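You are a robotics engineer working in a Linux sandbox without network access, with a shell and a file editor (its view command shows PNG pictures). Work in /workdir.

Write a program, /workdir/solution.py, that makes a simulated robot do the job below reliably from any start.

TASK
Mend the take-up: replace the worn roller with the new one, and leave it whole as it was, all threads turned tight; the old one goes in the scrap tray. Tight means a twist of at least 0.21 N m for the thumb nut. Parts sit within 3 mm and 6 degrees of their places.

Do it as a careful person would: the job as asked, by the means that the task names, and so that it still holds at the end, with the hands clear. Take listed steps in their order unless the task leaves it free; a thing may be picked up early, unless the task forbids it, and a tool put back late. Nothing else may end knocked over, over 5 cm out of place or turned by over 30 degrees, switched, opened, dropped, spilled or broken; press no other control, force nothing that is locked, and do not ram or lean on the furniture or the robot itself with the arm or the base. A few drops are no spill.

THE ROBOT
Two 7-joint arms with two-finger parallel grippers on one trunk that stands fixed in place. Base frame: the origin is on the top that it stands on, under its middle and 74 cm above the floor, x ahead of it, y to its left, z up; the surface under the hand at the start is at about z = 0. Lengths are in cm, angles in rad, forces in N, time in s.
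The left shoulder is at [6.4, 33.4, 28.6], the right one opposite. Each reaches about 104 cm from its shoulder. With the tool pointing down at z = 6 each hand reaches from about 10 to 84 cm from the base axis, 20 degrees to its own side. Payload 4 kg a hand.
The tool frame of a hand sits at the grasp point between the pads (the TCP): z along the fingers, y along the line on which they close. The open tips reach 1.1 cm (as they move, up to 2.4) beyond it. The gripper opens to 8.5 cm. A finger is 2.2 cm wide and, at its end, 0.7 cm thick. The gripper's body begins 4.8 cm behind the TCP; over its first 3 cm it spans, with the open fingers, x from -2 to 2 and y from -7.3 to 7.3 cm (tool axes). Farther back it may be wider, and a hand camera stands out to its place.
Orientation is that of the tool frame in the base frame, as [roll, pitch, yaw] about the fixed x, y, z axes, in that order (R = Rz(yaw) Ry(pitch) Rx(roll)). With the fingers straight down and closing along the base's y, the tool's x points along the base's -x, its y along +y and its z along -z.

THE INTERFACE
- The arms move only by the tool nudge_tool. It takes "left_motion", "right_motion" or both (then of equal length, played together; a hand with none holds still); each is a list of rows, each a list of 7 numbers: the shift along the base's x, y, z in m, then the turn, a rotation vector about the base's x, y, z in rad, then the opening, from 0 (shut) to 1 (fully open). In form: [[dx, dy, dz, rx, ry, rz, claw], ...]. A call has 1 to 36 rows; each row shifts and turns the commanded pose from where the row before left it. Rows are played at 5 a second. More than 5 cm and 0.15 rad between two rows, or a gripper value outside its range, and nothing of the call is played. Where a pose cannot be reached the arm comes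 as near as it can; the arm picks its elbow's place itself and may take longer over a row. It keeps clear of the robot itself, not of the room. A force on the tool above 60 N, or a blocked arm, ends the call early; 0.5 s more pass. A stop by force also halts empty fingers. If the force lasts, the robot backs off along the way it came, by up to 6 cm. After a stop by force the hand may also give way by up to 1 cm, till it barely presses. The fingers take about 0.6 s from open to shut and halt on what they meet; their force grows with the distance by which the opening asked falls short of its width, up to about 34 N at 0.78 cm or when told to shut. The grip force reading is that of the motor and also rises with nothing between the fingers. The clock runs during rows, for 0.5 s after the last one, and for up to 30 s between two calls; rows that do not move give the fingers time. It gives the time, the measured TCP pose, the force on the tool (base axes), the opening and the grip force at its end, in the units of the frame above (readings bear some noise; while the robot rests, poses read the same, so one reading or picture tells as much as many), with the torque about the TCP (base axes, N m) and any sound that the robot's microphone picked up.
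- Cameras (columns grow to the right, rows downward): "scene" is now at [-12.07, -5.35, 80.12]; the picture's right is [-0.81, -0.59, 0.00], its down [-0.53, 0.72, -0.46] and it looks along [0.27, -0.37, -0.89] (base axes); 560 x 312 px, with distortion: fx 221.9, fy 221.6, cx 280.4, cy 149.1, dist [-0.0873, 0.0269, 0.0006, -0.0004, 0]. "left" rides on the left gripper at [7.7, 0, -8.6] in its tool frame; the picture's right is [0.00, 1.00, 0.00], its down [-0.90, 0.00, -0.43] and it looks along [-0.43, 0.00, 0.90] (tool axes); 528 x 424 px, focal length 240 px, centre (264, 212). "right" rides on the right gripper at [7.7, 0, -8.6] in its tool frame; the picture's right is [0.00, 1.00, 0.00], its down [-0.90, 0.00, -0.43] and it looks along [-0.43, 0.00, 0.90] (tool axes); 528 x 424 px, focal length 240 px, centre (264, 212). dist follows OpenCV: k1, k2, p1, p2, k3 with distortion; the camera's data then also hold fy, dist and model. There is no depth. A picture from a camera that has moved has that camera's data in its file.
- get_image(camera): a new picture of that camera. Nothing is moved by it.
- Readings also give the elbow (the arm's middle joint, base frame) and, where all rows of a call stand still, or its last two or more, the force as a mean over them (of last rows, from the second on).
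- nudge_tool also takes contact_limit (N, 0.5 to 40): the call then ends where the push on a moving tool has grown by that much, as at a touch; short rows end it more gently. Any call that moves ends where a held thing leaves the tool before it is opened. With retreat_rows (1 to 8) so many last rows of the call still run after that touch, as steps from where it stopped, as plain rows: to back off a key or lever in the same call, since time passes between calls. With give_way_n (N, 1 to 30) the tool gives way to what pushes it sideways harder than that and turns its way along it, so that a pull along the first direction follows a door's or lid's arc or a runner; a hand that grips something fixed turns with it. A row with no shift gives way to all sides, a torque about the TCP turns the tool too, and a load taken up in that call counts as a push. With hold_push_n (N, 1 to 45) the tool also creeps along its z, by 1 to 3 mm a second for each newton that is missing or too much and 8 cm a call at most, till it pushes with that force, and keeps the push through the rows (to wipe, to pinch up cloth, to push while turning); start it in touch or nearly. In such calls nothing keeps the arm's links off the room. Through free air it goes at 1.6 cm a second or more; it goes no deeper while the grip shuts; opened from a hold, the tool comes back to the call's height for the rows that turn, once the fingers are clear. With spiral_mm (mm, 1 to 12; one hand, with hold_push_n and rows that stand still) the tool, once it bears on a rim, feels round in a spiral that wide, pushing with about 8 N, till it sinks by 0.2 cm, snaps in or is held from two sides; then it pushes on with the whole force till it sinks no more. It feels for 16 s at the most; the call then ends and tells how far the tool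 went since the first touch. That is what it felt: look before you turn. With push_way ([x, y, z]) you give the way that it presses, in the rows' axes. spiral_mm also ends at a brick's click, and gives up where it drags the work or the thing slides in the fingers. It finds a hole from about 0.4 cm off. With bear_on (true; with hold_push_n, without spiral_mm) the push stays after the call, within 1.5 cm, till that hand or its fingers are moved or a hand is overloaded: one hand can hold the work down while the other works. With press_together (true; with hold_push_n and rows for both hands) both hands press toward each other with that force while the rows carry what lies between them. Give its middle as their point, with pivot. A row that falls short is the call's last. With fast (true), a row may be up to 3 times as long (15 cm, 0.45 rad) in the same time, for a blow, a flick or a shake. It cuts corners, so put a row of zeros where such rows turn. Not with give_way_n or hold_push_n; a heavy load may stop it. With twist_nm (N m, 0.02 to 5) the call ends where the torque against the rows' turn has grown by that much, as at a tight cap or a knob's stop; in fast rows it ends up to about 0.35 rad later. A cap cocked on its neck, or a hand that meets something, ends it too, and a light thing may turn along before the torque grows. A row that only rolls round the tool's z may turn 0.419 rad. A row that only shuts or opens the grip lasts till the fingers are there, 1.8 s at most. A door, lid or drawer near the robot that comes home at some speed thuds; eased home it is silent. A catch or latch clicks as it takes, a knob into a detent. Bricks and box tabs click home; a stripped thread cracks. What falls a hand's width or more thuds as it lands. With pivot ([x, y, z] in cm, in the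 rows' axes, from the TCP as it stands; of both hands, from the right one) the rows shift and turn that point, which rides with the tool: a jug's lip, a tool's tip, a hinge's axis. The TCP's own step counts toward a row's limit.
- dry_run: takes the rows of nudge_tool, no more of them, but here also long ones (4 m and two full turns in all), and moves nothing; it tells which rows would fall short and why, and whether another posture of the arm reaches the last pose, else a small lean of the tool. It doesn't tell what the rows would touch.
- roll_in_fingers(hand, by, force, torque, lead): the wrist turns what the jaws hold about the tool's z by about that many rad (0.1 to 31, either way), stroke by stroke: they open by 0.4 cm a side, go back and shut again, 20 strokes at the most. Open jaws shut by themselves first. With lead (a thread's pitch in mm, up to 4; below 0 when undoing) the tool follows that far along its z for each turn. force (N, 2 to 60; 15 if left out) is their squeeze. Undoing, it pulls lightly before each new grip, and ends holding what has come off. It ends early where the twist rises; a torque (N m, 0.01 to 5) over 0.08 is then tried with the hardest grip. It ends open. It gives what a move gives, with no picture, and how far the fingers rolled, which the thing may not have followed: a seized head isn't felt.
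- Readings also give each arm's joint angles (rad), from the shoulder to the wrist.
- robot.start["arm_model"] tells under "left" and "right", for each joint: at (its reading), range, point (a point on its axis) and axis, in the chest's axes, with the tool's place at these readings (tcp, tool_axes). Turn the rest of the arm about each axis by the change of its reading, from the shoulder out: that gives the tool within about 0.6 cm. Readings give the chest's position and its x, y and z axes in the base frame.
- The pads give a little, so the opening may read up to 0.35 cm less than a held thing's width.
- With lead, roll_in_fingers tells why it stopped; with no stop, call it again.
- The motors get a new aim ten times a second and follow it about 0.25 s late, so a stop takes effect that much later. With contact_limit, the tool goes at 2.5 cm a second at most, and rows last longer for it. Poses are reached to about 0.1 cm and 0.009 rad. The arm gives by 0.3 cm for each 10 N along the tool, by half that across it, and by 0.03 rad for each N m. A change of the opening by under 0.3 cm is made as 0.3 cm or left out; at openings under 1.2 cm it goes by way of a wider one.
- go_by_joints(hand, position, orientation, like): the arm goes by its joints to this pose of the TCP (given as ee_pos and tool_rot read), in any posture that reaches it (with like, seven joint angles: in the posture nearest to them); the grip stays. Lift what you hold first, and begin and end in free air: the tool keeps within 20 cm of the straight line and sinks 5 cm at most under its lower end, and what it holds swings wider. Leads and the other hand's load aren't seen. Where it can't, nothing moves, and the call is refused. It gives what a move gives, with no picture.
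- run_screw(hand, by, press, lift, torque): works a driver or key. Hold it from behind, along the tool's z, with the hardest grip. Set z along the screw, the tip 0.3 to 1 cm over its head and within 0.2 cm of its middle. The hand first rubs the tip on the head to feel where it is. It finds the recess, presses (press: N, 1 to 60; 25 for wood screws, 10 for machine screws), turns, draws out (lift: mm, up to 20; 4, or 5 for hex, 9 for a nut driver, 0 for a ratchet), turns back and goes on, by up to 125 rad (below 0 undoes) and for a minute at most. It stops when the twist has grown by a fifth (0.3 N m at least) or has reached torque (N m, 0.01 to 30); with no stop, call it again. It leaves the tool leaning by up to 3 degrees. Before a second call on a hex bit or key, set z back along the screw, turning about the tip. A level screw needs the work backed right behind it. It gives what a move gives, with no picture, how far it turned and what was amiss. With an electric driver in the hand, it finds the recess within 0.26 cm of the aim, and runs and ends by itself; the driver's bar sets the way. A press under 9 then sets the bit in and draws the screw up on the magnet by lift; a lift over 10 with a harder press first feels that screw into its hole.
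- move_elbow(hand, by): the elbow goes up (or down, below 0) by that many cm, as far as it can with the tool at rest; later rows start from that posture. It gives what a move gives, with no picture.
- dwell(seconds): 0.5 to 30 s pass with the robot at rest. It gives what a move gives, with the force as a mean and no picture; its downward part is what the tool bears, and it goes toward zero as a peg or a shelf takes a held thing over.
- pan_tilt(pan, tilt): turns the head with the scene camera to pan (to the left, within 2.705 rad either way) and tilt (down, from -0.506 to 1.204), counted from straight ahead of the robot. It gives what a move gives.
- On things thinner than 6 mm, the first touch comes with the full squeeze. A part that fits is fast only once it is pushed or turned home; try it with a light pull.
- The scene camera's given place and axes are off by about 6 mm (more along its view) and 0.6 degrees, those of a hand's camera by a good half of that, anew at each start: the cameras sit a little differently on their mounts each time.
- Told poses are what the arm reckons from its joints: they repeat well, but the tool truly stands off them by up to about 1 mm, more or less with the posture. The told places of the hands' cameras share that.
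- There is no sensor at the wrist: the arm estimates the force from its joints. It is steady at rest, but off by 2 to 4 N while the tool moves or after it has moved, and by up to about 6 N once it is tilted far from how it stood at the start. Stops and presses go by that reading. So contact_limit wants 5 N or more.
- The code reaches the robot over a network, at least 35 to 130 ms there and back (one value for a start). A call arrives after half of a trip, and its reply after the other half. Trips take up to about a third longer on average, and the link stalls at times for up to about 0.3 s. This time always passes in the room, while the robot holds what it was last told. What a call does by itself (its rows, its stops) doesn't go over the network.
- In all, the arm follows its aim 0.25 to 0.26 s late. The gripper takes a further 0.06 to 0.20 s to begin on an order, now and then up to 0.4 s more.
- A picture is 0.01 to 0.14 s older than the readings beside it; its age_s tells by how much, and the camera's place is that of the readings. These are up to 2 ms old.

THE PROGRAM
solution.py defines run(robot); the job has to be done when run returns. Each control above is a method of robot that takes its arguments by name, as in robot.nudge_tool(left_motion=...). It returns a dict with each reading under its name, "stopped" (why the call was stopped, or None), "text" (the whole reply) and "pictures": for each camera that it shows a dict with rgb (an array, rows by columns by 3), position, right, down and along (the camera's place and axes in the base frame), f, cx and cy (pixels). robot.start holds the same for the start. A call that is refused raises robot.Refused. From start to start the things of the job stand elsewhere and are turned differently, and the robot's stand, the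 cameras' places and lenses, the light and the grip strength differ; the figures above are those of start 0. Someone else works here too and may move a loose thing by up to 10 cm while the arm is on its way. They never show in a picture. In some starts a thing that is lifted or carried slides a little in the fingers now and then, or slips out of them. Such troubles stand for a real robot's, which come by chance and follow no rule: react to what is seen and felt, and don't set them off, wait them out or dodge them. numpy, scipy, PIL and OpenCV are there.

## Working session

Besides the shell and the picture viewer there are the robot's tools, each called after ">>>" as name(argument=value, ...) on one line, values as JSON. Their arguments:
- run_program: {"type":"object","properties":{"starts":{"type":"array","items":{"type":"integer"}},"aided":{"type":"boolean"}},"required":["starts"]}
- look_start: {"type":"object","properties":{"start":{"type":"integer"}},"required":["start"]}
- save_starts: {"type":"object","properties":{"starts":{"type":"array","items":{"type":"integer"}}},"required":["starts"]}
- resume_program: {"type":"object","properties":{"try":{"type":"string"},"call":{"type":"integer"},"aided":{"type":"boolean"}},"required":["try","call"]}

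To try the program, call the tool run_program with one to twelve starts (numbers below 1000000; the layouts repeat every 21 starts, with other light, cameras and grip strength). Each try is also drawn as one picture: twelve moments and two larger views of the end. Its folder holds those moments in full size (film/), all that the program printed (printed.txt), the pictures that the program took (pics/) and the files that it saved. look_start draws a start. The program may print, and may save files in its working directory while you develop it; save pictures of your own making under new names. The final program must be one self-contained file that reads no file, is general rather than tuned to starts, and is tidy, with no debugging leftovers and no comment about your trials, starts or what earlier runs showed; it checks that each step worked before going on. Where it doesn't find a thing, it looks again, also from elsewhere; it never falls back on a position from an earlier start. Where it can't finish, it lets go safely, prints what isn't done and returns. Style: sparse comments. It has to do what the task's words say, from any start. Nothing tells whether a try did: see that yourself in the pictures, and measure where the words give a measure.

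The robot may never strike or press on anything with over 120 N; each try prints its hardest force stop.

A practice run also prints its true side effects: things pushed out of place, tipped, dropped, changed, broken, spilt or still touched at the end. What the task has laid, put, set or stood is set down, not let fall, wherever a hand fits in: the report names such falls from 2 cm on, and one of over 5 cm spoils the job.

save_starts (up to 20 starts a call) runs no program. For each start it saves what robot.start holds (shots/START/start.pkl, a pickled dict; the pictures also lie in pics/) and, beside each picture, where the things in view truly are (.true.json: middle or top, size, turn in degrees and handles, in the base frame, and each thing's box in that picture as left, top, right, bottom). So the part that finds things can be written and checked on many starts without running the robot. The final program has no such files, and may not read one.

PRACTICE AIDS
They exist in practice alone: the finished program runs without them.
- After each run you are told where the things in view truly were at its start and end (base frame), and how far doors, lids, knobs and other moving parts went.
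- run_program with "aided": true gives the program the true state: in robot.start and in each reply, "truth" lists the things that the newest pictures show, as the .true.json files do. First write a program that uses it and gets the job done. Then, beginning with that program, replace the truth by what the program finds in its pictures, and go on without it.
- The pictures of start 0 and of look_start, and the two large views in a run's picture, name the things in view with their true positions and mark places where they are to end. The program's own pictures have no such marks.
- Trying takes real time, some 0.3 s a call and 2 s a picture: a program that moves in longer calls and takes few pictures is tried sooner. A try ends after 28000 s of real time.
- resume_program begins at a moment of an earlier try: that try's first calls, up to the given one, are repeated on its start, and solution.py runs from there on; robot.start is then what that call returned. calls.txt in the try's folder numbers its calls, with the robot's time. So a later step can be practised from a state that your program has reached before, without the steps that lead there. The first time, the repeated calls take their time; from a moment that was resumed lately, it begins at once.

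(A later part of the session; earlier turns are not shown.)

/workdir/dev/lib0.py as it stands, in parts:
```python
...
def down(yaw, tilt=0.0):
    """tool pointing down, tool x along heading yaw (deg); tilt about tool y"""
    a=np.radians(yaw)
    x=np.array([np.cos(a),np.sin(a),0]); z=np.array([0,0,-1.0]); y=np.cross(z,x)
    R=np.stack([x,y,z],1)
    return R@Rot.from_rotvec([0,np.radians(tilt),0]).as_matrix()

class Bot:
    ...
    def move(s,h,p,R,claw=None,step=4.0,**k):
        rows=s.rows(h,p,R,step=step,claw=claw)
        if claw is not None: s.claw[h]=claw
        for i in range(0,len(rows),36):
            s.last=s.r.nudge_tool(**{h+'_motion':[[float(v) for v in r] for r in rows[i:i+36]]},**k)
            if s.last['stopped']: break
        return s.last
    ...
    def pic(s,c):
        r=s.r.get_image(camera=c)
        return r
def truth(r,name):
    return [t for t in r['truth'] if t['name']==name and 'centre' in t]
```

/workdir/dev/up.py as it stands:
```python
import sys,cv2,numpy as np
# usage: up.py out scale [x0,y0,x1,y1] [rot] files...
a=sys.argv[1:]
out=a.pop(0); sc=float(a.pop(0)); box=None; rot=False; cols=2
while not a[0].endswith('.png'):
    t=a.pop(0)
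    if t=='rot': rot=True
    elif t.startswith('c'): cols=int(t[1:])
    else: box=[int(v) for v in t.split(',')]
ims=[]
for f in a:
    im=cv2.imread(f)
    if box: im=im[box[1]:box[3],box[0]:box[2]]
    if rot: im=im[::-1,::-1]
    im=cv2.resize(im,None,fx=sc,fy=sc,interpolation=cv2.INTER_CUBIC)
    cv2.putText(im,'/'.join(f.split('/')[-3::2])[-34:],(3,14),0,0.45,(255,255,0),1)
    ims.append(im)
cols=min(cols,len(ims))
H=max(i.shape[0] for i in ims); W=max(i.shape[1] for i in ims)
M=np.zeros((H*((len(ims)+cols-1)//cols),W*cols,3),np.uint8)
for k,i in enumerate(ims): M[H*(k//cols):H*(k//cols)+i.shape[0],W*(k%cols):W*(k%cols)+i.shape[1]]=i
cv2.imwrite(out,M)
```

View /tmp/a.png

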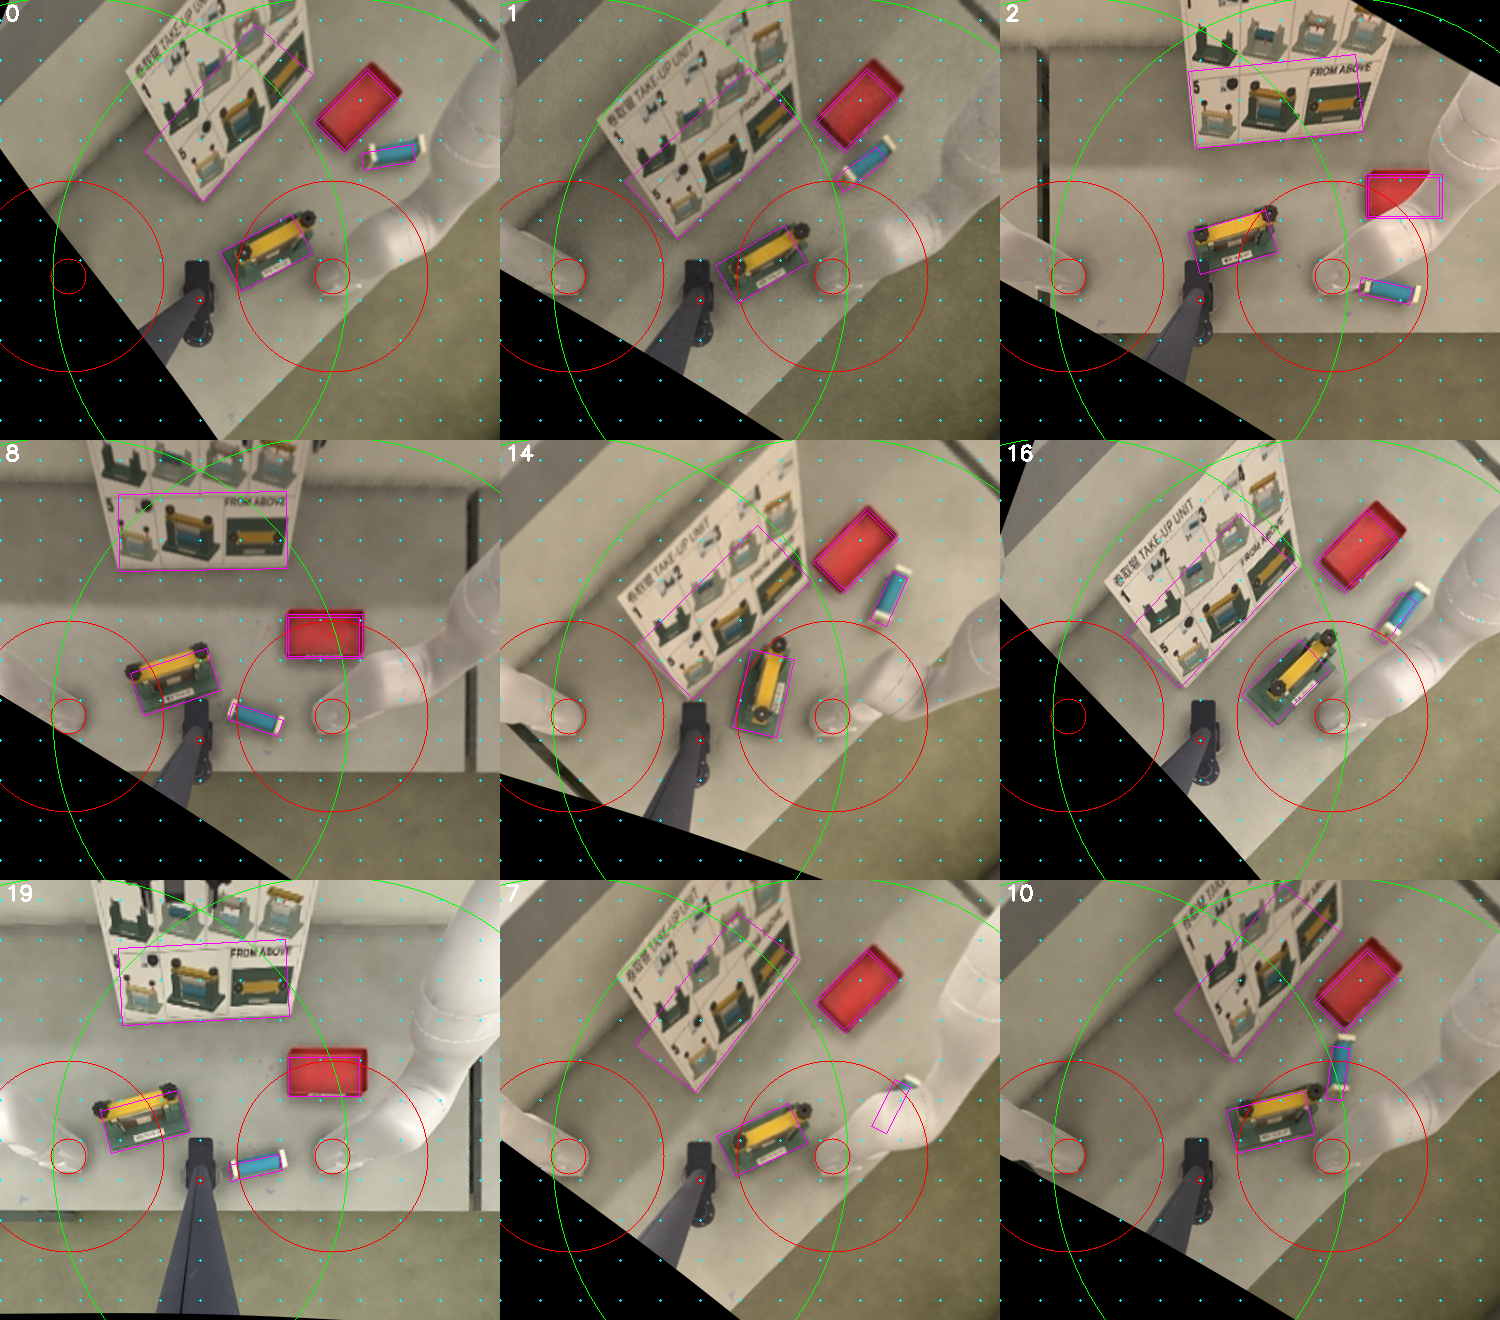

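>>> run_program(starts=[0], aided=true)

```text
start 0: the program ran to its end; ended at 16 s after 19 calls; force stops 0; side effects: none; picture: runs/006_start0/film.png
truly, at the start (base frame, cm): take-up frame middle [11.8, -16.6, 6.5], turned -62.0 degrees; new roller middle [35.6, -47.1, 2.1], turned -80.0 degrees; steel roller middle [11.8, -16.6, 7.9], turned -62.0 degrees; bridge bar middle [11.8, -16.6, 10.7], turned -62.0 degrees; thumb nut middle [8.3, -10.0, 12.4], turned -62.0 degrees; thumb nut middle [15.2, -23.3, 12.4], turned -62.0 degrees; worn roller middle [11.8, -16.6, 3.7], turned -62.0 degrees; scrap tray top [47.2, -39.0, 0.4], turned -45.0 degrees; take-up leaflet middle [46.7, -7.3, 13.3], turned -41.0 degrees; scrap tray middle [47.2, -39.0, 1.4], turned -45.0 degrees
truly, at the end (base frame, cm): take-up frame middle [11.8, -16.6, 6.5], turned -62.0 degrees; new roller middle [35.6, -47.1, 2.1], turned -80.0 degrees; steel roller middle [11.8, -16.6, 7.9], turned -62.0 degrees; bridge bar middle [11.8, -16.6, 10.7], turned -62.0 degrees; thumb nut middle [8.3, -10.0, 12.4], turned -62.0 degrees; thumb nut middle [15.2, -23.3, 12.4], turned -62.0 degrees; worn roller middle [11.8, -16.6, 3.7], turned -62.0 degrees; scrap tray top [47.2, -39.0, 0.4], turned -45.0 degrees; take-up leaflet middle [46.7, -7.3, 13.3], turned -41.0 degrees; scrap tray middle [47.2, -39.0, 1.4], turned -45.0 degrees
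t the tool's z of: [0.0, -6.283]
time_s: 11.9
left_ee_pos: [21.4, -13.07, 26.94]
left_tool_rot: [3.138, 0.033, 1.009]
left_contact_force: [1.1, 1.0, 1.0]
left_mean force: [1.18, 1.03, 0.99]
left_wrist_torque: [-0.1, 0.24, -0.1]
left_gripper_width: 0.0
left_gripper_force: 27.7
left_joint angles: [0.665, 1.257, -2.049, 1.4, 1.312, 2.044, 3.067]
left_elbow: [38.31, 9.59, 42.1]
fingers rolled: 0.0
strokes: 0
stopped: the jaws are shut, and hold nothing
[{'name': 'thumb nut', 'centre': [8.3, -10.0, 12.4], 'size': [3.2, 3.2, 2.2], 'yaw': -62.0, 'tilt': 0, 'foot_top_z': [11.3, 13.5]}, {'name': 'thumb nut', 'centre': [15.2, -23.3, 12.4], 'size': [3.2, 3.2, 2.2], 'yaw': -62.0, 'tilt': 0, 'foot_top_z': [11.3, 13.5]}] [{'name': 'take-up frame', 'centre': [11.8, -16.6, 6.5], 'size': [20.0, 11.0, 12.9], 'yaw': -62.0, 'tilt': 0, 'foot_top_z': [0.0, 12.9]}]
time_s: 14.1
left_ee_pos: [21.4, -13.07, 26.94]
left_tool_rot: [3.138, 0.033, 1.009]
left_contact_force: [1.1, 1.0, 1.0]
left_mean force: [1.17, 1.02, 1.0]
left_wrist_torque: [-0.09, 0.24, -0.09]
left_gripper_width: 0.0
left_gripper_force: 27.6
left_joint angles: [0.665, 1.257, -2.049, 1.4, 1.312, 2.044, 3.067]
left_elbow: [38.31, 9.59, 42.1]
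fingers rolled: 0.0
strokes: 0
stopped: the jaws are shut, and hold nothing
[{'name': 'thumb nut', 'centre': [8.3, -10.0, 12.4], 'size': [3.2, 3.2, 2.2], 'yaw': -62.0, 'tilt': 0, 'foot_top_z': [11.3, 13.5]}, {'name': 'thumb nut', 'centre': [15.2, -23.3, 12.4], 'size': [3.2, 3.2, 2.2], 'yaw': -62.0, 'tilt': 0, 'foot_top_z': [11.3, 13.5]}] [{'name': 'take-up frame', 'centre': [11.8, -16.6, 6.5], 'size': [20.0, 11.0, 12.9], 'yaw': -62.0, 'tilt': 0, 'foot_top_z': [0.0, 12.9]}]
time_s: 16.3
left_ee_pos: [21.4, -13.07, 26.94]
left_tool_rot: [3.138, 0.033, 1.011]
left_contact_force: [1.1, 1.0, 1.0]
left_mean force: [1.15, 1.02, 0.99]
left_wrist_torque: [-0.1, 0.23, -0.1]
left_gripper_width: 0.0
left_gripper_force: 27.0
left_joint angles: [0.665, 1.257, -2.049, 1.4, 1.312, 2.044, 3.067]
left_elbow: [38.31, 9.59, 42.1]
fingers rolled: 0.0
strokes: 0
stopped: the jaws are shut, and hold nothing
[{'name': 'thumb nut', 'centre': [8.3, -10.0, 12.4], 'size': [3.2, 3.2, 2.2], 'yaw': -62.0, 'tilt': 0, 'foot_top_z': [11.3, 13.5]}, {'name': 'thumb nut', 'centre': [15.2, -23.3, 12.4], 'size': [3.2, 3.2, 2.2], 'yaw': -62.0, 'tilt': 0, 'foot_top_z': [11.3, 13.5]}] [{'name': 'take-up frame', 'centre': [11.8, -16.6, 6.5], 'size': [20.0, 11.0, 12.9], 'yaw': -62.0, 'tilt': 0, 'foot_top_z': [0.0, 12.9]}]
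```

```bash
cd /workdir; cat > dev/e2.py <<'EOF'
def short(r,h='left'):
    return '\n'.join(l for l in r['text'].split('\n') if not l.startswith(('left_' if h=='right' else 'right_','chest','head')))
def tr(r,*names):
    for n in names:
        for t in truth(r,n): print('  T',n,t['centre'],t['yaw'],t['tilt'])
def run(robot):
    b=Bot(robot); h='left'
    F=truth(robot.start,'take-up frame')[0]; c=np.array(F['centre']); c[2]=0; yaw=F['yaw']
    u=np.array([np.cos(np.radians(yaw)),np.sin(np.radians(yaw)),0]); v=np.array([-u[1],u[0],0]); z=np.array([0,0,1.])
    b.move(h,[25,-12,36],down(290,0))
    b.move(h,c+v*10+z*22,down(yaw+90,0)); b.pic(h)
    r=b.move(h,c+v*6+u*7+z*10,down(yaw+90,30)); b.pic(h); print(short(r))
    b.move(h,c+v*8+z*22,down(yaw+90,0))
    r=b.move(h,c+u*7.5+z*20,down(yaw+90,0)); b.pic(h)
    r=b.move(h,c+u*7.5+z*13.8,down(yaw+90,0),claw=0.55,contact_limit=10); b.pic(h); print(short(r))
    r=b.move(h,c+u*7.5+z*13.8,down(yaw+90,0),claw=0.0); b.pic(h); print(short(r))
    b.pic('scene')
    for i in range(3):
        r=b.last=robot.roll_in_fingers(hand=h,by=-6.28,lead=-1.25,force=30); print(short(r))
        r=b.pic(h); tr(r,'thumb nut','take-up frame')
EOF
cat dev/lib0.py dev/e2.py > solution.py
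```

```text
(no output)
```

>>> run_program(starts=[0], aided=true)

```text
start 0: the program ran to its end; ended at 179 s after 19 calls; force stops 0; side effects: none; picture: runs/007_start0/film.png
truly, at the start (base frame, cm): take-up frame middle [11.8, -16.6, 6.5], turned -62.0 degrees; new roller middle [35.6, -47.1, 2.1], turned -80.0 degrees; steel roller middle [11.8, -16.6, 7.9], turned -62.0 degrees; bridge bar middle [11.8, -16.6, 10.7], turned -62.0 degrees; thumb nut middle [8.3, -10.0, 12.4], turned -62.0 degrees; thumb nut middle [15.2, -23.3, 12.4], turned -62.0 degrees; worn roller middle [11.8, -16.6, 3.7], turned -62.0 degrees; scrap tray top [47.2, -39.0, 0.4], turned -45.0 degrees; take-up leaflet middle [46.7, -7.3, 13.3], turned -41.0 degrees; scrap tray middle [47.2, -39.0, 1.4], turned -45.0 degrees
truly, at the end (base frame, cm): take-up frame middle [11.8, -16.6, 6.5], turned -62.0 degrees; new roller middle [35.6, -47.1, 2.1], turned -80.0 degrees; steel roller middle [11.8, -16.6, 7.9], turned -62.0 degrees; bridge bar middle [11.8, -16.6, 10.7], turned -62.0 degrees; thumb nut middle [8.3, -10.0, 12.4], turned -62.0 degrees; thumb nut middle [15.3, -23.3, 12.8], turned -64.0 degrees; worn roller middle [11.8, -16.6, 3.7], turned -62.0 degrees; scrap tray top [47.2, -39.0, 0.4], turned -45.0 degrees; take-up leaflet middle [46.7, -7.3, 13.3], turned -41.0 degrees; scrap tray middle [47.2, -39.0, 1.4], turned -45.0 degrees
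 0.7, 55.5]
left hand out of reach, approached as far as the arm can: row 4 (row 4: the arm would meet the other arm; short by 1.2 cm and 0.035 rad)
left joints allow a turn about the tool's z of: [2.269, 0.0]
time_s: 16.1
left_ee_pos: [15.4, -23.22, 13.85]
left_tool_rot: [3.142, -0.002, 0.49]
left_contact_force: [0.8, 0.6, 2.4]
left_wrist_torque: [-0.06, 0.22, -0.05]
left_gripper_width: 4.72
left_gripper_force: 0.1
left_joint angles: [1.283, 0.778, -0.232, 1.274, 0.183, 1.112, -2.021]
left_elbow: [14.9, 4.91, 58.69]
left joints allow a turn about the tool's z of: [2.094, -1.571]
time_s: 17.4
left_ee_pos: [15.36, -23.27, 13.85]
left_tool_rot: [3.14, 0.005, 0.49]
left_contact_force: [1.1, 0.6, 1.8]
left_wrist_torque: [-0.39, 0.29, -0.08]
left_gripper_width: 3.16
left_gripper_force: 34.0
left_joint angles: [1.278, 0.777, -0.236, 1.278, 0.178, 1.105, -2.018]
left_elbow: [15.01, 4.99, 58.69]
left joints allow a turn about the tool's z of: [2.094, -1.571]
time_s: 63.0
left_ee_pos: [15.3, -23.28, 13.97]
left_tool_rot: [3.133, 0.009, 1.534]
left_contact_force: [0.5, 0.5, 0.6]
left_mean force: [0.49, 0.58, 0.64]
left_wrist_torque: [-0.05, 0.12, -0.18]
left_gripper_width: 4.72
left_gripper_force: 0.2
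left_joint angles: [1.524, 0.754, 0.218, 1.3, -0.161, 1.093, -2.826]
left_elbow: [7.91, 4.12, 59.1]
fingers rolled: -6.283
strokes: 4
  T thumb nut [8.3, -10.0, 12.4] -62.0 0
  T thumb nut [15.2, -23.3, 12.5] -62.0 0
  T take-up frame [11.8, -16.6, 6.5] -62.0 0
time_s: 118.8
left_ee_pos: [15.31, -23.27, 14.13]
left_tool_rot: [3.136, -0.004, 1.524]
left_contact_force: [0.9, 0.6, 0.9]
left_mean force: [0.83, 0.61, 0.94]
left_wrist_torque: [-0.12, 0.04, -0.06]
left_gripper_width: 4.72
left_gripper_force: 0.1
left_joint angles: [1.506, 0.761, 0.187, 1.278, -0.136, 1.119, -2.833]
left_elbow: [8.41, 4.01, 58.99]
fingers rolled: -6.283
strokes: 5
  T thumb nut [8.3, -10.0, 12.4] -62.0 0
  T thumb nut [15.2, -23.3, 12.6] -63.0 0
  T take-up frame [11.8, -16.6, 6.5] -62.0 0
time_s: 178.9
left_ee_pos: [15.32, -23.35, 14.32]
left_tool_rot: [-3.135, -0.003, 1.515]
left_contact_force: [0.7, 0.2, 1.1]
left_mean force: [0.61, 0.23, 1.04]
left_wrist_torque: [-0.06, 0.4, -0.14]
left_gripper_width: 4.72
left_gripper_force: 0.1
left_joint angles: [1.511, 0.763, 0.209, 1.269, -0.164, 1.131, -2.803]
left_elbow: [8.29, 3.89, 58.9]
fingers rolled: -6.283
strokes: 5
  T thumb nut [8.3, -10.0, 12.4] -62.0 0
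  T thumb nut [15.3, -23.3, 12.8] -64.0 0
  T take-up frame [11.8, -16.6, 6.5] -62.0 0
```

```bash
cd /workdir; d=$(ls -d runs/* | tail -1); cat $d/printed.txt; ls $d/pics/*.png; python3 dev/up.py /tmp/a.png 1.5 rot $(ls $d/pics/*_left.png | sed -n '3p;4p;6p;9p')
```

```text
time_s: 9.9
left_ee_pos: [20.34, -19.28, 11.05]
left_tool_rot: [-3.14, -0.473, 0.48]
left_contact_force: [-0.7, 2.9, 1.5]
left_wrist_torque: [-0.55, 0.03, -0.29]
left_gripper_width: 8.53
left_gripper_force: 0.0
left_joint angles: [1.553, 0.876, 0.033, 1.262, 0.421, 1.246, -2.194]
left_elbow: [7.1, 0.7, 55.5]
left hand out of reach, approached as far as the arm can: row 4 (row 4: the arm would meet the other arm; short by 1.2 cm and 0.035 rad)
left joints allow a turn about the tool's z of: [2.269, 0.0]
time_s: 16.1
left_ee_pos: [15.4, -23.22, 13.85]
left_tool_rot: [3.142, -0.002, 0.49]
left_contact_force: [0.8, 0.6, 2.4]
left_wrist_torque: [-0.06, 0.22, -0.05]
left_gripper_width: 4.72
left_gripper_force: 0.1
left_joint angles: [1.283, 0.778, -0.232, 1.274, 0.183, 1.112, -2.021]
left_elbow: [14.9, 4.91, 58.69]
left joints allow a turn about the tool's z of: [2.094, -1.571]
time_s: 17.4
left_ee_pos: [15.36, -23.27, 13.85]
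left_tool_rot: [3.14, 0.005, 0.49]
left_contact_force: [1.1, 0.6, 1.8]
left_wrist_torque: [-0.39, 0.29, -0.08]
left_gripper_width: 3.16
left_gripper_force: 34.0
left_joint angles: [1.278, 0.777, -0.236, 1.278, 0.178, 1.105, -2.018]
left_elbow: [15.01, 4.99, 58.69]
left joints allow a turn about the tool's z of: [2.094, -1.571]
time_s: 63.0
left_ee_pos: [15.3, -23.28, 13.97]
left_tool_rot: [3.133, 0.009, 1.534]
left_contact_force: [0.5, 0.5, 0.6]
left_mean force: [0.49, 0.58, 0.64]
left_wrist_torque: [-0.05, 0.12, -0.18]
left_gripper_width: 4.72
left_gripper_force: 0.2
left_joint angles: [1.524, 0.754, 0.218, 1.3, -0.161, 1.093, -2.826]
left_elbow: [7.91, 4.12, 59.1]
fingers rolled: -6.283
strokes: 4
  T thumb nut [8.3, -10.0, 12.4] -62.0 0
  T thumb nut [15.2, -23.3, 12.5] -62.0 0
  T take-up frame [11.8, -16.6, 6.5] -62.0 0
time_s: 118.8
left_ee_pos: [15.31, -23.27, 14.13]
left_tool_rot: [3.136, -0.004, 1.524]
left_contact_force: [0.9, 0.6, 0.9]
left_mean force: [0.83, 0.61, 0.94]
left_wrist_torque: [-0.12, 0.04, -0.06]
left_gripper_width: 4.72
left_gripper_force: 0.1
left_joint angles: [1.506, 0.761, 0.187, 1.278, -0.136, 1.119, -2.833]
left_elbow: [8.41, 4.01, 58.99]
fingers rolled: -6.283
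strokes: 5
  T thumb nut [8.3, -10.0, 12.4] -62.0 0
  T thumb nut [15.2, -23.3, 12.6] -63.0 0
  T take-up frame [11.8, -16.6, 6.5] -62.0 0
time_s: 178.9
left_ee_pos: [15.32, -23.35, 14.32]
left_tool_rot: [-3.135, -0.003, 1.515]
left_contact_force: [0.7, 0.2, 1.1]
left_mean force: [0.61, 0.23, 1.04]
left_wrist_torque: [-0.06, 0.4, -0.14]
left_gripper_width: 4.72
left_gripper_force: 0.1
left_joint angles: [1.511, 0.763, 0.209, 1.269, -0.164, 1.131, -2.803]
left_elbow: [8.29, 3.89, 58.9]
fingers rolled: -6.283
strokes: 5
  T thumb nut [8.3, -10.0, 12.4] -62.0 0
  T thumb nut [15.3, -23.3, 12.8] -64.0 0
  T take-up frame [11.8, -16.6, 6.5] -62.0 0
runs/007_start0/pics/000_left.png
runs/007_start0/pics/000_right.png
runs/007_start0/pics/000_scene.png
runs/007_start0/pics/004_left.png
runs/007_start0/pics/006_left.png
runs/007_start0/pics/010_left.png
runs/007_start0/pics/012_left.png
runs/007_start0/pics/014_left.png
runs/007_start0/pics/015_scene.png
runs/007_start0/pics/018_left.png
runs/007_start0/pics/021_left.png
runs/007_start0/pics/024_left.png
```

View /tmp/a.png

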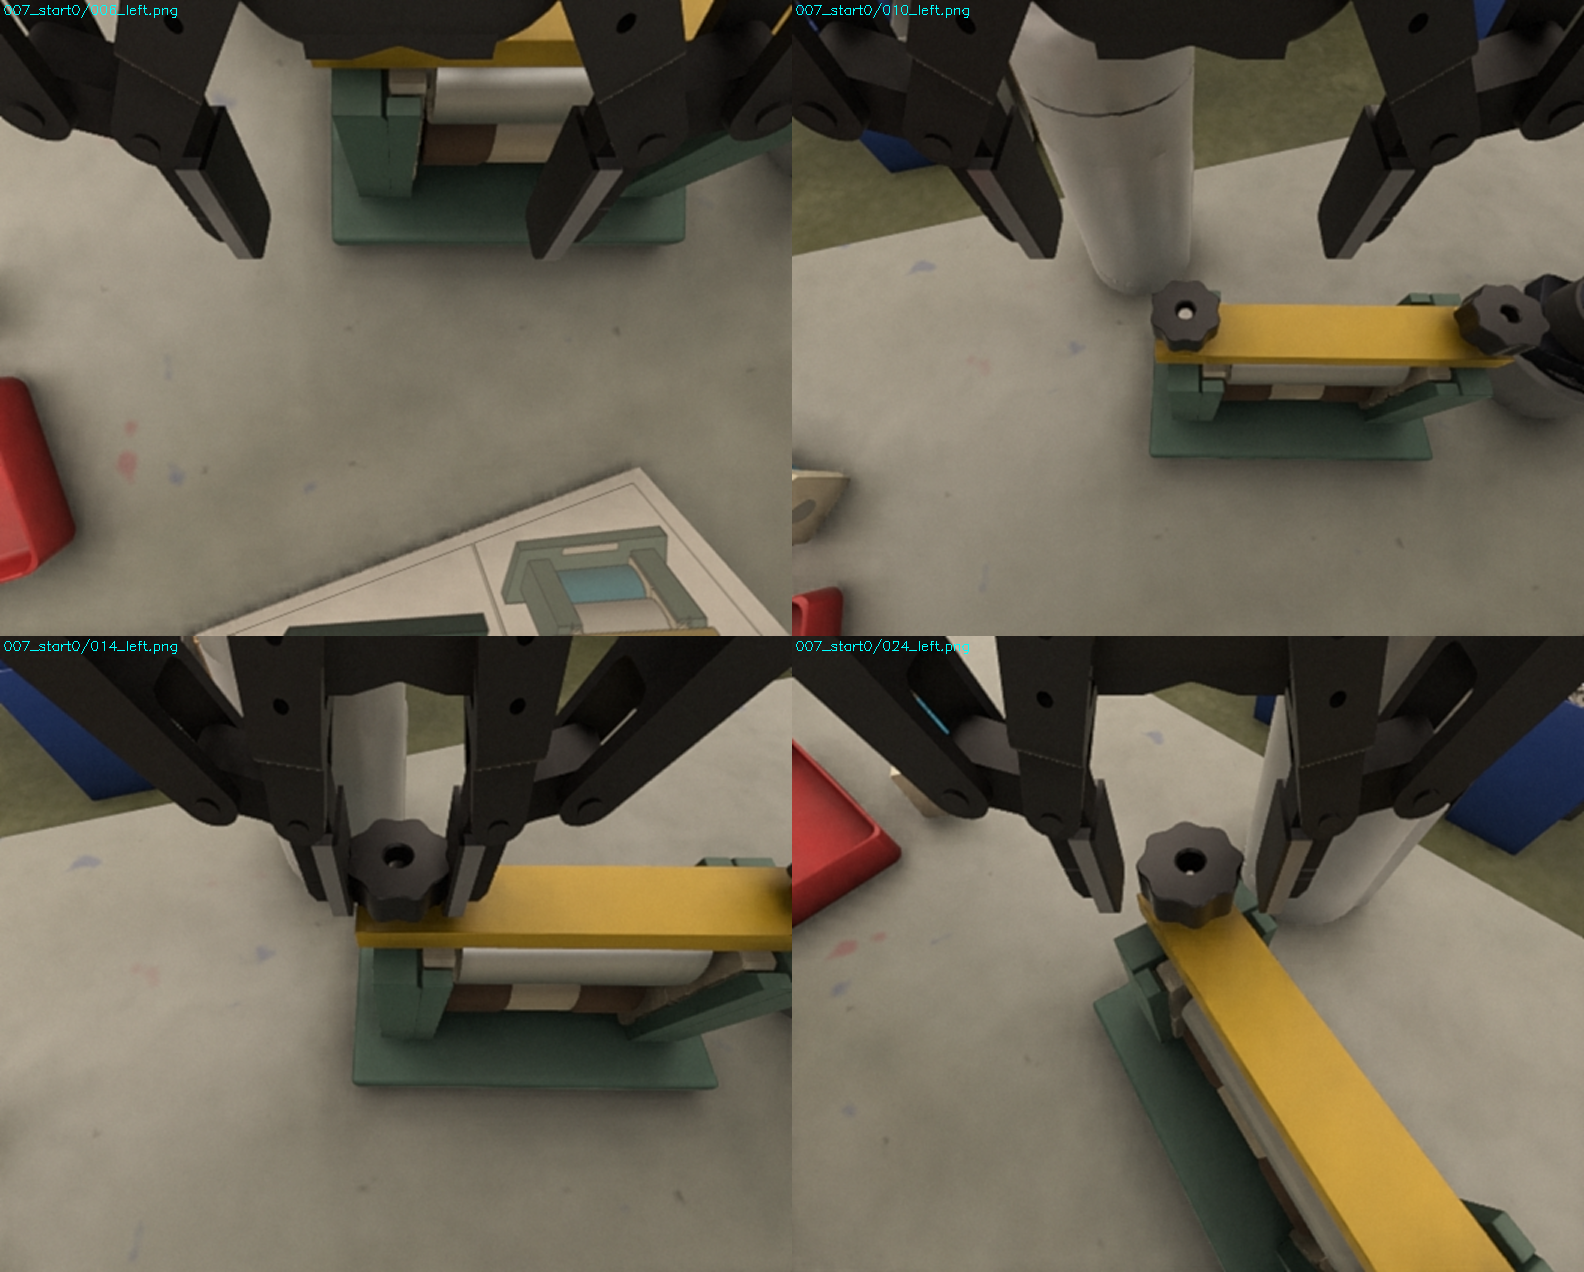

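```bash
cd /workdir; ls -la --time-style=full-iso runs/007_start0 solution.py; cat runs/007_start0/calls.txt | tr '\n' ';'
```

```text
-rw-r--r-- 1 agent agent 3008 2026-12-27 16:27:07.230218828 +0000 solution.py

runs/007_start0:
total 1096
drwxr-xr-x 4 agent agent    4096 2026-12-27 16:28:59.143404282 +0000 .
drwxr-xr-x 7 agent agent    4096 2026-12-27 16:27:19.063399497 +0000 ..
-rw-r--r-- 1 agent agent     396 1970-01-01 00:00:00.000000000 +0000 calls.txt
drwxr-xr-x 2 agent agent    4096 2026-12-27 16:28:59.119404281 +0000 film
-rw-r--r-- 1 agent agent 1091430 1970-01-01 00:00:00.000000000 +0000 film.png
drwxr-xr-x 2 agent agent    4096 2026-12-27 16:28:51.592850291 +0000 pics
-rw-r--r-- 1 agent agent    2798 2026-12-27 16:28:51.603403921 +0000 printed.txt
-rw-r--r-- 1 agent agent    3008 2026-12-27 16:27:19.067803328 +0000 solution.py
1 3.4 s nudge_tool;2 6.5 s nudge_tool;3 6.6 s get_image;4 9.9 s nudge_tool;5 10.0 s get_image;6 11.4 s nudge_tool;7 12.9 s nudge_tool;8 13.0 s get_image;9 16.1 s nudge_tool;10 16.1 s get_image;11 17.4 s nudge_tool;12 17.5 s get_image;13 17.6 s get_image;14 63.0 s roll_in_fingers;15 63.1 s get_image;16 118.8 s roll_in_fingers;17 118.9 s get_image;18 178.9 s roll_in_fingers;19 179.0 s get_image;
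```

```bash
cd /workdir; cat >> dev/lib0.py <<'EOF'
def short(r,h='left'):
    keys=['time_s',h+'_ee_pos',h+'_tool_rot',h+'_contact_force',h+'_mean force',h+'_wrist_torque',h+'_gripper_width',h+'_gripper_force']
    s=' '.join(str(r[k]) for k in keys if k in r)
    other=[l for l in r['text'].split('\n') if not l.startswith(('left_','right_','chest','head','time_s')) and 'joints allow' not in l]
    return s+' | '+'; '.join(other)
def tr(r,*names):
    print('  T',[(n[:5],t['centre'],t['yaw'],t['tilt']) for n in names for t in truth(r,n)])
def nud(b,h,rows,**k):
    b.last=b.r.nudge_tool(**{h+'_motion':[[float(v) for v in r] for r in rows]},**k); b.claw[h]=rows[-1][6]
    return b.last
EOF
cat > dev/e3.py <<'EOF'
def run(robot):
    b=Bot(robot); h='left'
    F=truth(robot.start,'take-up frame')[0]; c=np.array(F['centre']); c[2]=0; yaw=F['yaw']
    u=np.array([np.cos(np.radians(yaw)),np.sin(np.radians(yaw)),0]); v=np.array([-u[1],u[0],0]); z=np.array([0,0,1.])
    b.move(h,[25,-12,36],down(290,0))
    P=c+u*7.5
    print(P)
    r=b.move(h,P+z*20,down(yaw+45,0)); print(short(r))
    for i in range(3): print(short(nud(b,h,[[0,0,0,0,0,0,1]])))
    for i in range(3): print(short(nud(b,h,[[0.0005,0,0,0,0,0,1]])))
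    for i in range(3): print(short(b.move(h,P+z*20,down(yaw+45,0))))
    r=b.move(h,P+z*13.8,down(yaw+45,0),claw=0.5,step=2); print(short(r))
    o=0.5
    # first stroke slowly
    print(short(nud(b,h,[[0,0,0,0,0,0,0]])))
    for i in range(8): print(short(nud(b,h,[[0,0,0,0,0,0.04,0]])))
    print(short(nud(b,h,[[0,0,0,0,0,(np.pi/2-0.32)/4,0]]*4)))
    for k in range(28):
        a=np.pi/8
        rows=[[0,0,0,0,0,0,o]]+[[0,0,0,0,0,-a,o]]*4+[[0,0,0,0,0,0,o],[0,0,0,0,0,0,0]]+[[0,0,0.00125/16,0,0,a,0]]*4+[[0,0,0,0,0,0,0]]
        try: r=nud(b,h,rows*2,fast=True)
        except robot.Refused as e:
            print('ref',e); return
        print(k,short(r))
        if k%2==1:
            r=b.pic(h); tr(r,'thumb nut','take-up frame')
EOF
cat dev/lib0.py dev/e3.py > solution.py
```

```text
(no output)
```

>>> run_program(starts=[0], aided=true)

```text
start 0: the program ran to its end; ended at 243 s after 64 calls; force stops 0; side effects: wj knob is still touched; picture: runs/008_start0/film.png
truly, at the start (base frame, cm): take-up frame middle [11.8, -16.6, 6.5], turned -62.0 degrees; new roller middle [35.6, -47.1, 2.1], turned -80.0 degrees; steel roller middle [11.8, -16.6, 7.9], turned -62.0 degrees; bridge bar middle [11.8, -16.6, 10.7], turned -62.0 degrees; thumb nut middle [8.3, -10.0, 12.4], turned -62.0 degrees; thumb nut middle [15.2, -23.3, 12.4], turned -62.0 degrees; worn roller middle [11.8, -16.6, 3.7], turned -62.0 degrees; scrap tray top [47.2, -39.0, 0.4], turned -45.0 degrees; take-up leaflet middle [46.7, -7.3, 13.3], turned -41.0 degrees; scrap tray middle [47.2, -39.0, 1.4], turned -45.0 degrees
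truly, at the end (base frame, cm): take-up frame middle [11.8, -16.7, 6.5], turned -62.0 degrees; new roller middle [35.6, -47.1, 2.1], turned -80.0 degrees; steel roller middle [11.8, -16.7, 7.9], turned -62.0 degrees; bridge bar middle [11.8, -16.7, 10.7], turned -62.0 degrees; thumb nut middle [8.3, -10.0, 12.4], turned -62.0 degrees; thumb nut middle [15.2, -23.3, 13.2], turned 39.0 degrees; worn roller middle [11.8, -16.7, 3.7], turned -62.0 degrees; scrap tray top [47.2, -39.0, 0.4], turned -45.0 degrees; take-up leaflet middle [46.7, -7.3, 13.3], turned -41.0 degrees; scrap tray middle [47.2, -39.0, 1.4], turned -45.0 degrees
.05, 0.19, -0.06] 3.12 33.7 | 
  T [('thumb', [8.3, -10.0, 12.4], -62.0, 0), ('thumb', [15.2, -23.3, 13.2], 40.0, 1), ('take-', [11.8, -16.7, 6.5], -62.0, 0)]
14 142.1 [15.29, -23.28, 15.06] [3.14, 0.011, 1.269] [-1.1, -2.0, 0.9] [-0.19, 0.21, -0.12] 3.12 33.2 | 
15 149.6 [15.3, -23.21, 15.04] [-3.142, 0.005, 1.269] [-0.2, -0.4, 1.9] [-0.14, 0.12, -0.2] 3.12 33.8 | 
  T [('thumb', [8.3, -10.0, 12.4], -62.0, 0), ('thumb', [15.2, -23.3, 13.2], 38.0, 0), ('take-', [11.8, -16.7, 6.5], -62.0, 0)]
16 157.3 [15.3, -23.2, 15.16] [-3.142, 0.005, 1.269] [0.7, 0.2, 1.6] [0.0, 0.22, 0.1] 3.16 34.0 | 
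17 165.2 [15.29, -23.23, 15.23] [3.14, 0.005, 1.271] [0.5, 0.0, 2.1] [-0.17, 0.02, -0.11] 3.16 34.5 | 
  T [('thumb', [8.3, -10.0, 12.4], -62.0, 0), ('thumb', [15.2, -23.3, 13.2], 37.0, 0), ('take-', [11.8, -16.7, 6.5], -62.0, 0)]
18 172.8 [15.28, -23.2, 15.3] [3.136, 0.002, 1.269] [1.1, 0.8, 1.1] [-0.27, 0.28, -0.21] 3.16 34.2 | 
19 180.7 [15.33, -23.22, 15.38] [-3.142, 0.002, 1.274] [1.1, 0.1, 1.8] [-0.23, 0.35, -0.11] 3.16 33.4 | 
  T [('thumb', [8.3, -10.0, 12.4], -62.0, 0), ('thumb', [15.2, -23.3, 13.2], 36.0, 0), ('take-', [11.8, -16.7, 6.5], -62.0, 0)]
20 188.5 [15.32, -23.21, 15.54] [3.14, 0.0, 1.267] [0.6, 0.7, 2.5] [-0.27, 0.29, -0.1] 3.16 33.7 | 
21 196.1 [15.31, -23.21, 15.52] [-3.142, 0.007, 1.267] [1.2, 0.4, 0.5] [-0.3, 0.21, -0.11] 3.12 34.2 | 
  T [('thumb', [8.3, -10.0, 12.4], -62.0, 0), ('thumb', [15.2, -23.3, 13.2], 39.0, 0), ('take-', [11.8, -16.7, 6.5], -62.0, 0)]
22 204.0 [15.28, -23.21, 15.59] [3.14, 0.005, 1.27] [1.7, -0.4, 0.9] [-0.17, 0.22, -0.05] 3.12 33.3 | 
23 211.7 [15.3, -23.22, 15.73] [3.14, 0.002, 1.267] [-0.8, 0.9, 1.3] [-0.01, 0.14, -0.1] 3.12 33.5 | 
  T [('thumb', [8.3, -10.0, 12.4], -62.0, 0), ('thumb', [15.2, -23.3, 13.2], 39.0, 0), ('take-', [11.8, -16.7, 6.5], -62.0, 0)]
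24 219.8 [15.29, -23.19, 15.83] [-3.142, 0.007, 1.27] [0.9, 0.4, 1.9] [-0.19, 0.39, -0.06] 3.12 33.7 | 
25 227.3 [15.29, -23.29, 15.88] [-3.142, -0.002, 1.272] [0.1, 0.6, 1.5] [-0.14, 0.02, -0.05] 3.12 33.3 | 
  T [('thumb', [8.3, -10.0, 12.4], -62.0, 0), ('thumb', [15.2, -23.3, 13.2], 40.0, 0), ('take-', [11.8, -16.7, 6.5], -62.0, 0)]
26 235.0 [15.29, -23.29, 15.93] [3.14, 0.007, 1.272] [1.1, -0.8, 1.3] [0.09, 0.44, 0.05] 3.16 33.9 | 
27 242.7 [15.24, -23.29, 16.06] [3.138, 0.004, 1.271] [0.2, -0.9, 1.1] [-0.07, 0.23, -0.19] 3.12 34.0 | 
  T [('thumb', [8.3, -10.0, 12.4], -62.0, 0), ('thumb', [15.2, -23.3, 13.2], 39.0, 0), ('take-', [11.8, -16.7, 6.5], -62.0, 0)]
```

```bash
cd /workdir; d=$(ls -d runs/* | tail -1); head -c 9000 $d/printed.txt
```

```text
[ 15.32103672 -23.22210695   0.        ]
6.6 [15.3, -23.23, 20.01] [-3.141, -0.009, -0.297] [0.8, 0.4, 2.6] [-0.22, 0.13, -0.07] 8.53 0.0 | 
7.4 [15.3, -23.18, 20.02] [3.14, -0.009, -0.301] [0.8, 0.5, 1.8] [0.78, 0.47, 1.81] [-0.04, 0.2, -0.16] 8.53 0.0 | 
8.2 [15.3, -23.18, 20.03] [3.14, -0.009, -0.301] [0.8, 0.5, 1.8] [0.76, 0.49, 1.78] [-0.03, 0.2, -0.16] 8.53 0.0 | 
8.9 [15.3, -23.18, 20.02] [3.14, -0.009, -0.301] [0.7, 0.5, 1.7] [0.76, 0.48, 1.76] [-0.04, 0.19, -0.16] 8.53 0.1 | 
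9.7 [15.46, -23.21, 20.02] [3.14, -0.009, -0.301] [0.5, 0.8, 1.7] [-0.12, 0.17, -0.2] 8.53 0.1 | 
10.5 [15.44, -23.21, 20.01] [3.14, -0.009, -0.301] [0.5, 0.7, 1.8] [-0.11, 0.18, -0.2] 8.53 0.0 | 
11.3 [15.44, -23.21, 20.02] [3.14, -0.009, -0.301] [0.5, 0.8, 1.8] [-0.12, 0.18, -0.2] 8.53 0.0 | 
12.1 [15.39, -23.28, 20.0] [3.138, 0.004, -0.3] [0.7, 0.5, 2.3] [-0.15, 0.34, -0.16] 8.53 0.1 | 
13.4 [15.35, -23.19, 20.03] [-3.14, -0.002, -0.293] [1.0, 0.0, 2.0] [-0.11, 0.39, -0.08] 8.53 0.0 | 
14.4 [15.29, -23.17, 19.94] [-3.14, 0.0, -0.293] [0.7, 0.0, 1.6] [-0.06, 0.37, -0.11] 8.53 0.1 | 
15.8 [15.29, -23.2, 13.82] [3.14, 0.005, -0.3] [0.4, 0.3, 2.2] [-0.04, 0.05, -0.12] 4.24 0.0 | 
16.8 [15.24, -23.29, 13.86] [3.136, 0.005, -0.3] [0.5, -2.5, 1.6] [0.48, -1.36, 1.75] [-0.08, 0.17, -0.05] 3.16 33.8 | 
17.6 [15.24, -23.29, 13.86] [3.137, 0.005, -0.269] [-0.1, -2.0, 1.6] [-0.08, 0.13, -0.13] 3.16 33.7 | 
18.4 [15.24, -23.29, 13.86] [3.138, 0.003, -0.225] [-1.0, -1.7, 0.9] [-0.19, 0.41, -0.16] 3.16 34.4 | 
19.1 [15.24, -23.29, 13.86] [3.136, 0.004, -0.187] [-1.6, -2.3, 1.1] [-0.05, 0.19, -0.21] 3.16 33.9 | 
19.9 [15.24, -23.29, 13.86] [3.136, 0.003, -0.145] [-1.1, -1.7, 1.0] [-0.07, 0.24, -0.33] 3.16 33.5 | 
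20.7 [15.23, -23.3, 13.87] [3.137, 0.003, -0.099] [-1.4, -1.9, 1.0] [-0.1, 0.12, -0.09] 3.16 33.9 | 
21.5 [15.23, -23.3, 13.87] [3.136, 0.005, -0.061] [-1.5, -1.5, 0.9] [-0.34, 0.22, -0.22] 3.16 33.2 | 
22.3 [15.23, -23.3, 13.87] [3.136, 0.005, -0.024] [-1.6, -0.7, 1.3] [-0.26, 0.32, -0.24] 3.16 33.7 | 
23.1 [15.23, -23.3, 13.87] [3.137, 0.005, 0.014] [-1.8, -0.1, 2.6] [-0.32, 0.27, -0.24] 3.16 33.9 | 
24.5 [15.26, -23.33, 13.89] [3.138, 0.009, 1.269] [-0.3, -2.7, 0.6] [-0.29, 0.11, -0.07] 3.16 34.0 | 
0 32.2 [15.31, -23.26, 13.91] [3.138, 0.003, 1.274] [0.7, 0.6, 1.3] [-0.09, 0.12, -0.18] 3.16 33.8 | 
1 39.7 [15.3, -23.3, 13.93] [3.14, 0.008, 1.271] [-1.3, -0.6, 1.1] [-0.17, 0.19, -0.03] 3.16 33.7 | 
  T [('thumb', [8.3, -10.0, 12.4], -62.0, 0), ('thumb', [15.2, -23.3, 12.6], 29.0, 0), ('take-', [11.8, -16.7, 6.5], -62.0, 0)]
2 47.5 [15.29, -23.27, 14.11] [3.138, 0.008, 1.269] [-2.3, -0.1, 3.5] [-0.42, 0.23, -0.25] 3.16 33.5 | 
3 55.2 [15.3, -23.25, 14.11] [3.138, 0.003, 1.268] [-0.5, 1.4, 0.6] [-0.56, 0.25, -0.22] 3.16 33.9 | 
  T [('thumb', [8.3, -10.0, 12.4], -62.0, 0), ('thumb', [15.2, -23.3, 12.7], 31.0, 0), ('take-', [11.8, -16.7, 6.5], -62.0, 0)]
4 62.9 [15.31, -23.21, 14.23] [3.138, 0.007, 1.274] [0.2, -0.8, 0.7] [-0.05, 0.3, -0.16] 3.16 34.1 | 
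5 71.0 [15.31, -23.26, 14.4] [3.14, 0.007, 1.267] [0.6, 1.9, 3.8] [-0.31, -0.02, -0.05] 3.16 33.8 | 
  T [('thumb', [8.3, -10.0, 12.4], -62.0, 0), ('thumb', [15.2, -23.3, 12.8], 32.0, 0), ('take-', [11.8, -16.7, 6.5], -62.0, 0)]
6 78.7 [15.31, -23.24, 14.37] [3.138, 0.005, 1.269] [2.5, 1.0, 1.2] [-0.32, 0.41, -0.15] 3.16 33.9 | 
7 87.5 [15.3, -23.28, 14.37] [3.138, 0.007, 1.271] [0.3, -0.3, -1.6] [-0.38, 0.14, -0.27] 3.16 33.9 | 
  T [('thumb', [8.3, -10.0, 12.4], -62.0, 0), ('thumb', [15.2, -23.3, 12.9], 34.0, 0), ('take-', [11.8, -16.7, 6.5], -62.0, 0)]
8 96.2 [15.31, -23.21, 14.63] [3.138, 0.004, 1.267] [0.0, 1.2, 3.5] [-0.17, 0.03, -0.17] 3.16 33.9 | 
9 103.9 [15.29, -23.32, 14.59] [3.14, 0.007, 1.272] [-2.0, -1.0, 1.6] [-0.31, -0.19, -0.22] 3.12 34.0 | 
  T [('thumb', [8.3, -10.0, 12.4], -62.0, 0), ('thumb', [15.2, -23.3, 13.1], 37.0, 0), ('take-', [11.8, -16.7, 6.5], -62.0, 0)]
10 111.5 [15.31, -23.26, 14.74] [3.138, 0.006, 1.271] [-0.3, 0.2, 3.3] [-0.1, 0.0, -0.08] 3.12 34.2 | 
11 119.1 [15.29, -23.26, 14.72] [3.141, 0.005, 1.271] [0.4, -0.9, 0.8] [-0.01, 0.31, -0.16] 3.12 33.5 | 
  T [('thumb', [8.3, -10.0, 12.4], -62.0, 0), ('thumb', [15.2, -23.3, 13.2], 40.0, 0), ('take-', [11.8, -16.7, 6.5], -62.0, 0)]
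12 126.7 [15.33, -23.21, 14.86] [3.138, 0.007, 1.271] [0.5, 0.7, 2.0] [-0.34, 0.06, -0.14] 3.12 34.3 | 
13 134.4 [15.31, -23.24, 14.88] [3.14, 0.007, 1.269] [0.2, -0.5, 2.0] [-0.05, 0.19, -0.06] 3.12 33.7 | 
  T [('thumb', [8.3, -10.0, 12.4], -62.0, 0), ('thumb', [15.2, -23.3, 13.2], 40.0, 1), ('take-', [11.8, -16.7, 6.5], -62.0, 0)]
14 142.1 [15.29, -23.28, 15.06] [3.14, 0.011, 1.269] [-1.1, -2.0, 0.9] [-0.19, 0.21, -0.12] 3.12 33.2 | 
15 149.6 [15.3, -23.21, 15.04] [-3.142, 0.005, 1.269] [-0.2, -0.4, 1.9] [-0.14, 0.12, -0.2] 3.12 33.8 | 
  T [('thumb', [8.3, -10.0, 12.4], -62.0, 0), ('thumb', [15.2, -23.3, 13.2], 38.0, 0), ('take-', [11.8, -16.7, 6.5], -62.0, 0)]
16 157.3 [15.3, -23.2, 15.16] [-3.142, 0.005, 1.269] [0.7, 0.2, 1.6] [0.0, 0.22, 0.1] 3.16 34.0 | 
17 165.2 [15.29, -23.23, 15.23] [3.14, 0.005, 1.271] [0.5, 0.0, 2.1] [-0.17, 0.02, -0.11] 3.16 34.5 | 
  T [('thumb', [8.3, -10.0, 12.4], -62.0, 0), ('thumb', [15.2, -23.3, 13.2], 37.0, 0), ('take-', [11.8, -16.7, 6.5], -62.0, 0)]
18 172.8 [15.28, -23.2, 15.3] [3.136, 0.002, 1.269] [1.1, 0.8, 1.1] [-0.27, 0.28, -0.21] 3.16 34.2 | 
19 180.7 [15.33, -23.22, 15.38] [-3.142, 0.002, 1.274] [1.1, 0.1, 1.8] [-0.23, 0.35, -0.11] 3.16 33.4 | 
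  T [('thumb', [8.3, -10.0, 12.4], -62.0, 0), ('thumb', [15.2, -23.3, 13.2], 36.0, 0), ('take-', [11.8, -16.7, 6.5], -62.0, 0)]
20 188.5 [15.32, -23.21, 15.54] [3.14, 0.0, 1.267] [0.6, 0.7, 2.5] [-0.27, 0.29, -0.1] 3.16 33.7 | 
21 196.1 [15.31, -23.21, 15.52] [-3.142, 0.007, 1.267] [1.2, 0.4, 0.5] [-0.3, 0.21, -0.11] 3.12 34.2 | 
  T [('thumb', [8.3, -10.0, 12.4], -62.0, 0), ('thumb', [15.2, -23.3, 13.2], 39.0, 0), ('take-', [11.8, -16.7, 6.5], -62.0, 0)]
22 204.0 [15.28, -23.21, 15.59] [3.14, 0.005, 1.27] [1.7, -0.4, 0.9] [-0.17, 0.22, -0.05] 3.12 33.3 | 
23 211.7 [15.3, -23.22, 15.73] [3.14, 0.002, 1.267] [-0.8, 0.9, 1.3] [-0.01, 0.14, -0.1] 3.12 33.5 | 
  T [('thumb', [8.3, -10.0, 12.4], -62.0, 0), ('thumb', [15.2, -23.3, 13.2], 39.0, 0), ('take-', [11.8, -16.7, 6.5], -62.0, 0)]
24 219.8 [15.29, -23.19, 15.83] [-3.142, 0.007, 1.27] [0.9, 0.4, 1.9] [-0.19, 0.39, -0.06] 3.12 33.7 | 
25 227.3 [15.29, -23.29, 15.88] [-3.142, -0.002, 1.272] [0.1, 0.6, 1.5] [-0.14, 0.02, -0.05] 3.12 33.3 | 
  T [('thumb', [8.3, -10.0, 12.4], -62.0, 0), ('thumb', [15.2, -23.3, 13.2], 40.0, 0), ('take-', [11.8, -16.7, 6.5], -62.0, 0)]
26 235.0 [15.29, -23.29, 15.93] [3.14, 0.007, 1.272] [1.1, -0.8, 1.3] [0.09, 0.44, 0.05] 3.16 33.9 | 
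27 242.7 [15.24, -23.29, 16.06] [3.138, 0.004, 1.271] [0.2, -0.9, 1.1] [-0.07, 0.23, -0.19] 3.12 34.0 | 
  T [('thumb', [8.3, -10.0, 12.4], -62.0, 0), ('thumb', [15.2, -23.3, 13.2], 39.0, 0), ('take-', [11.8, -16.7, 6.5], -62.0, 0)]
```

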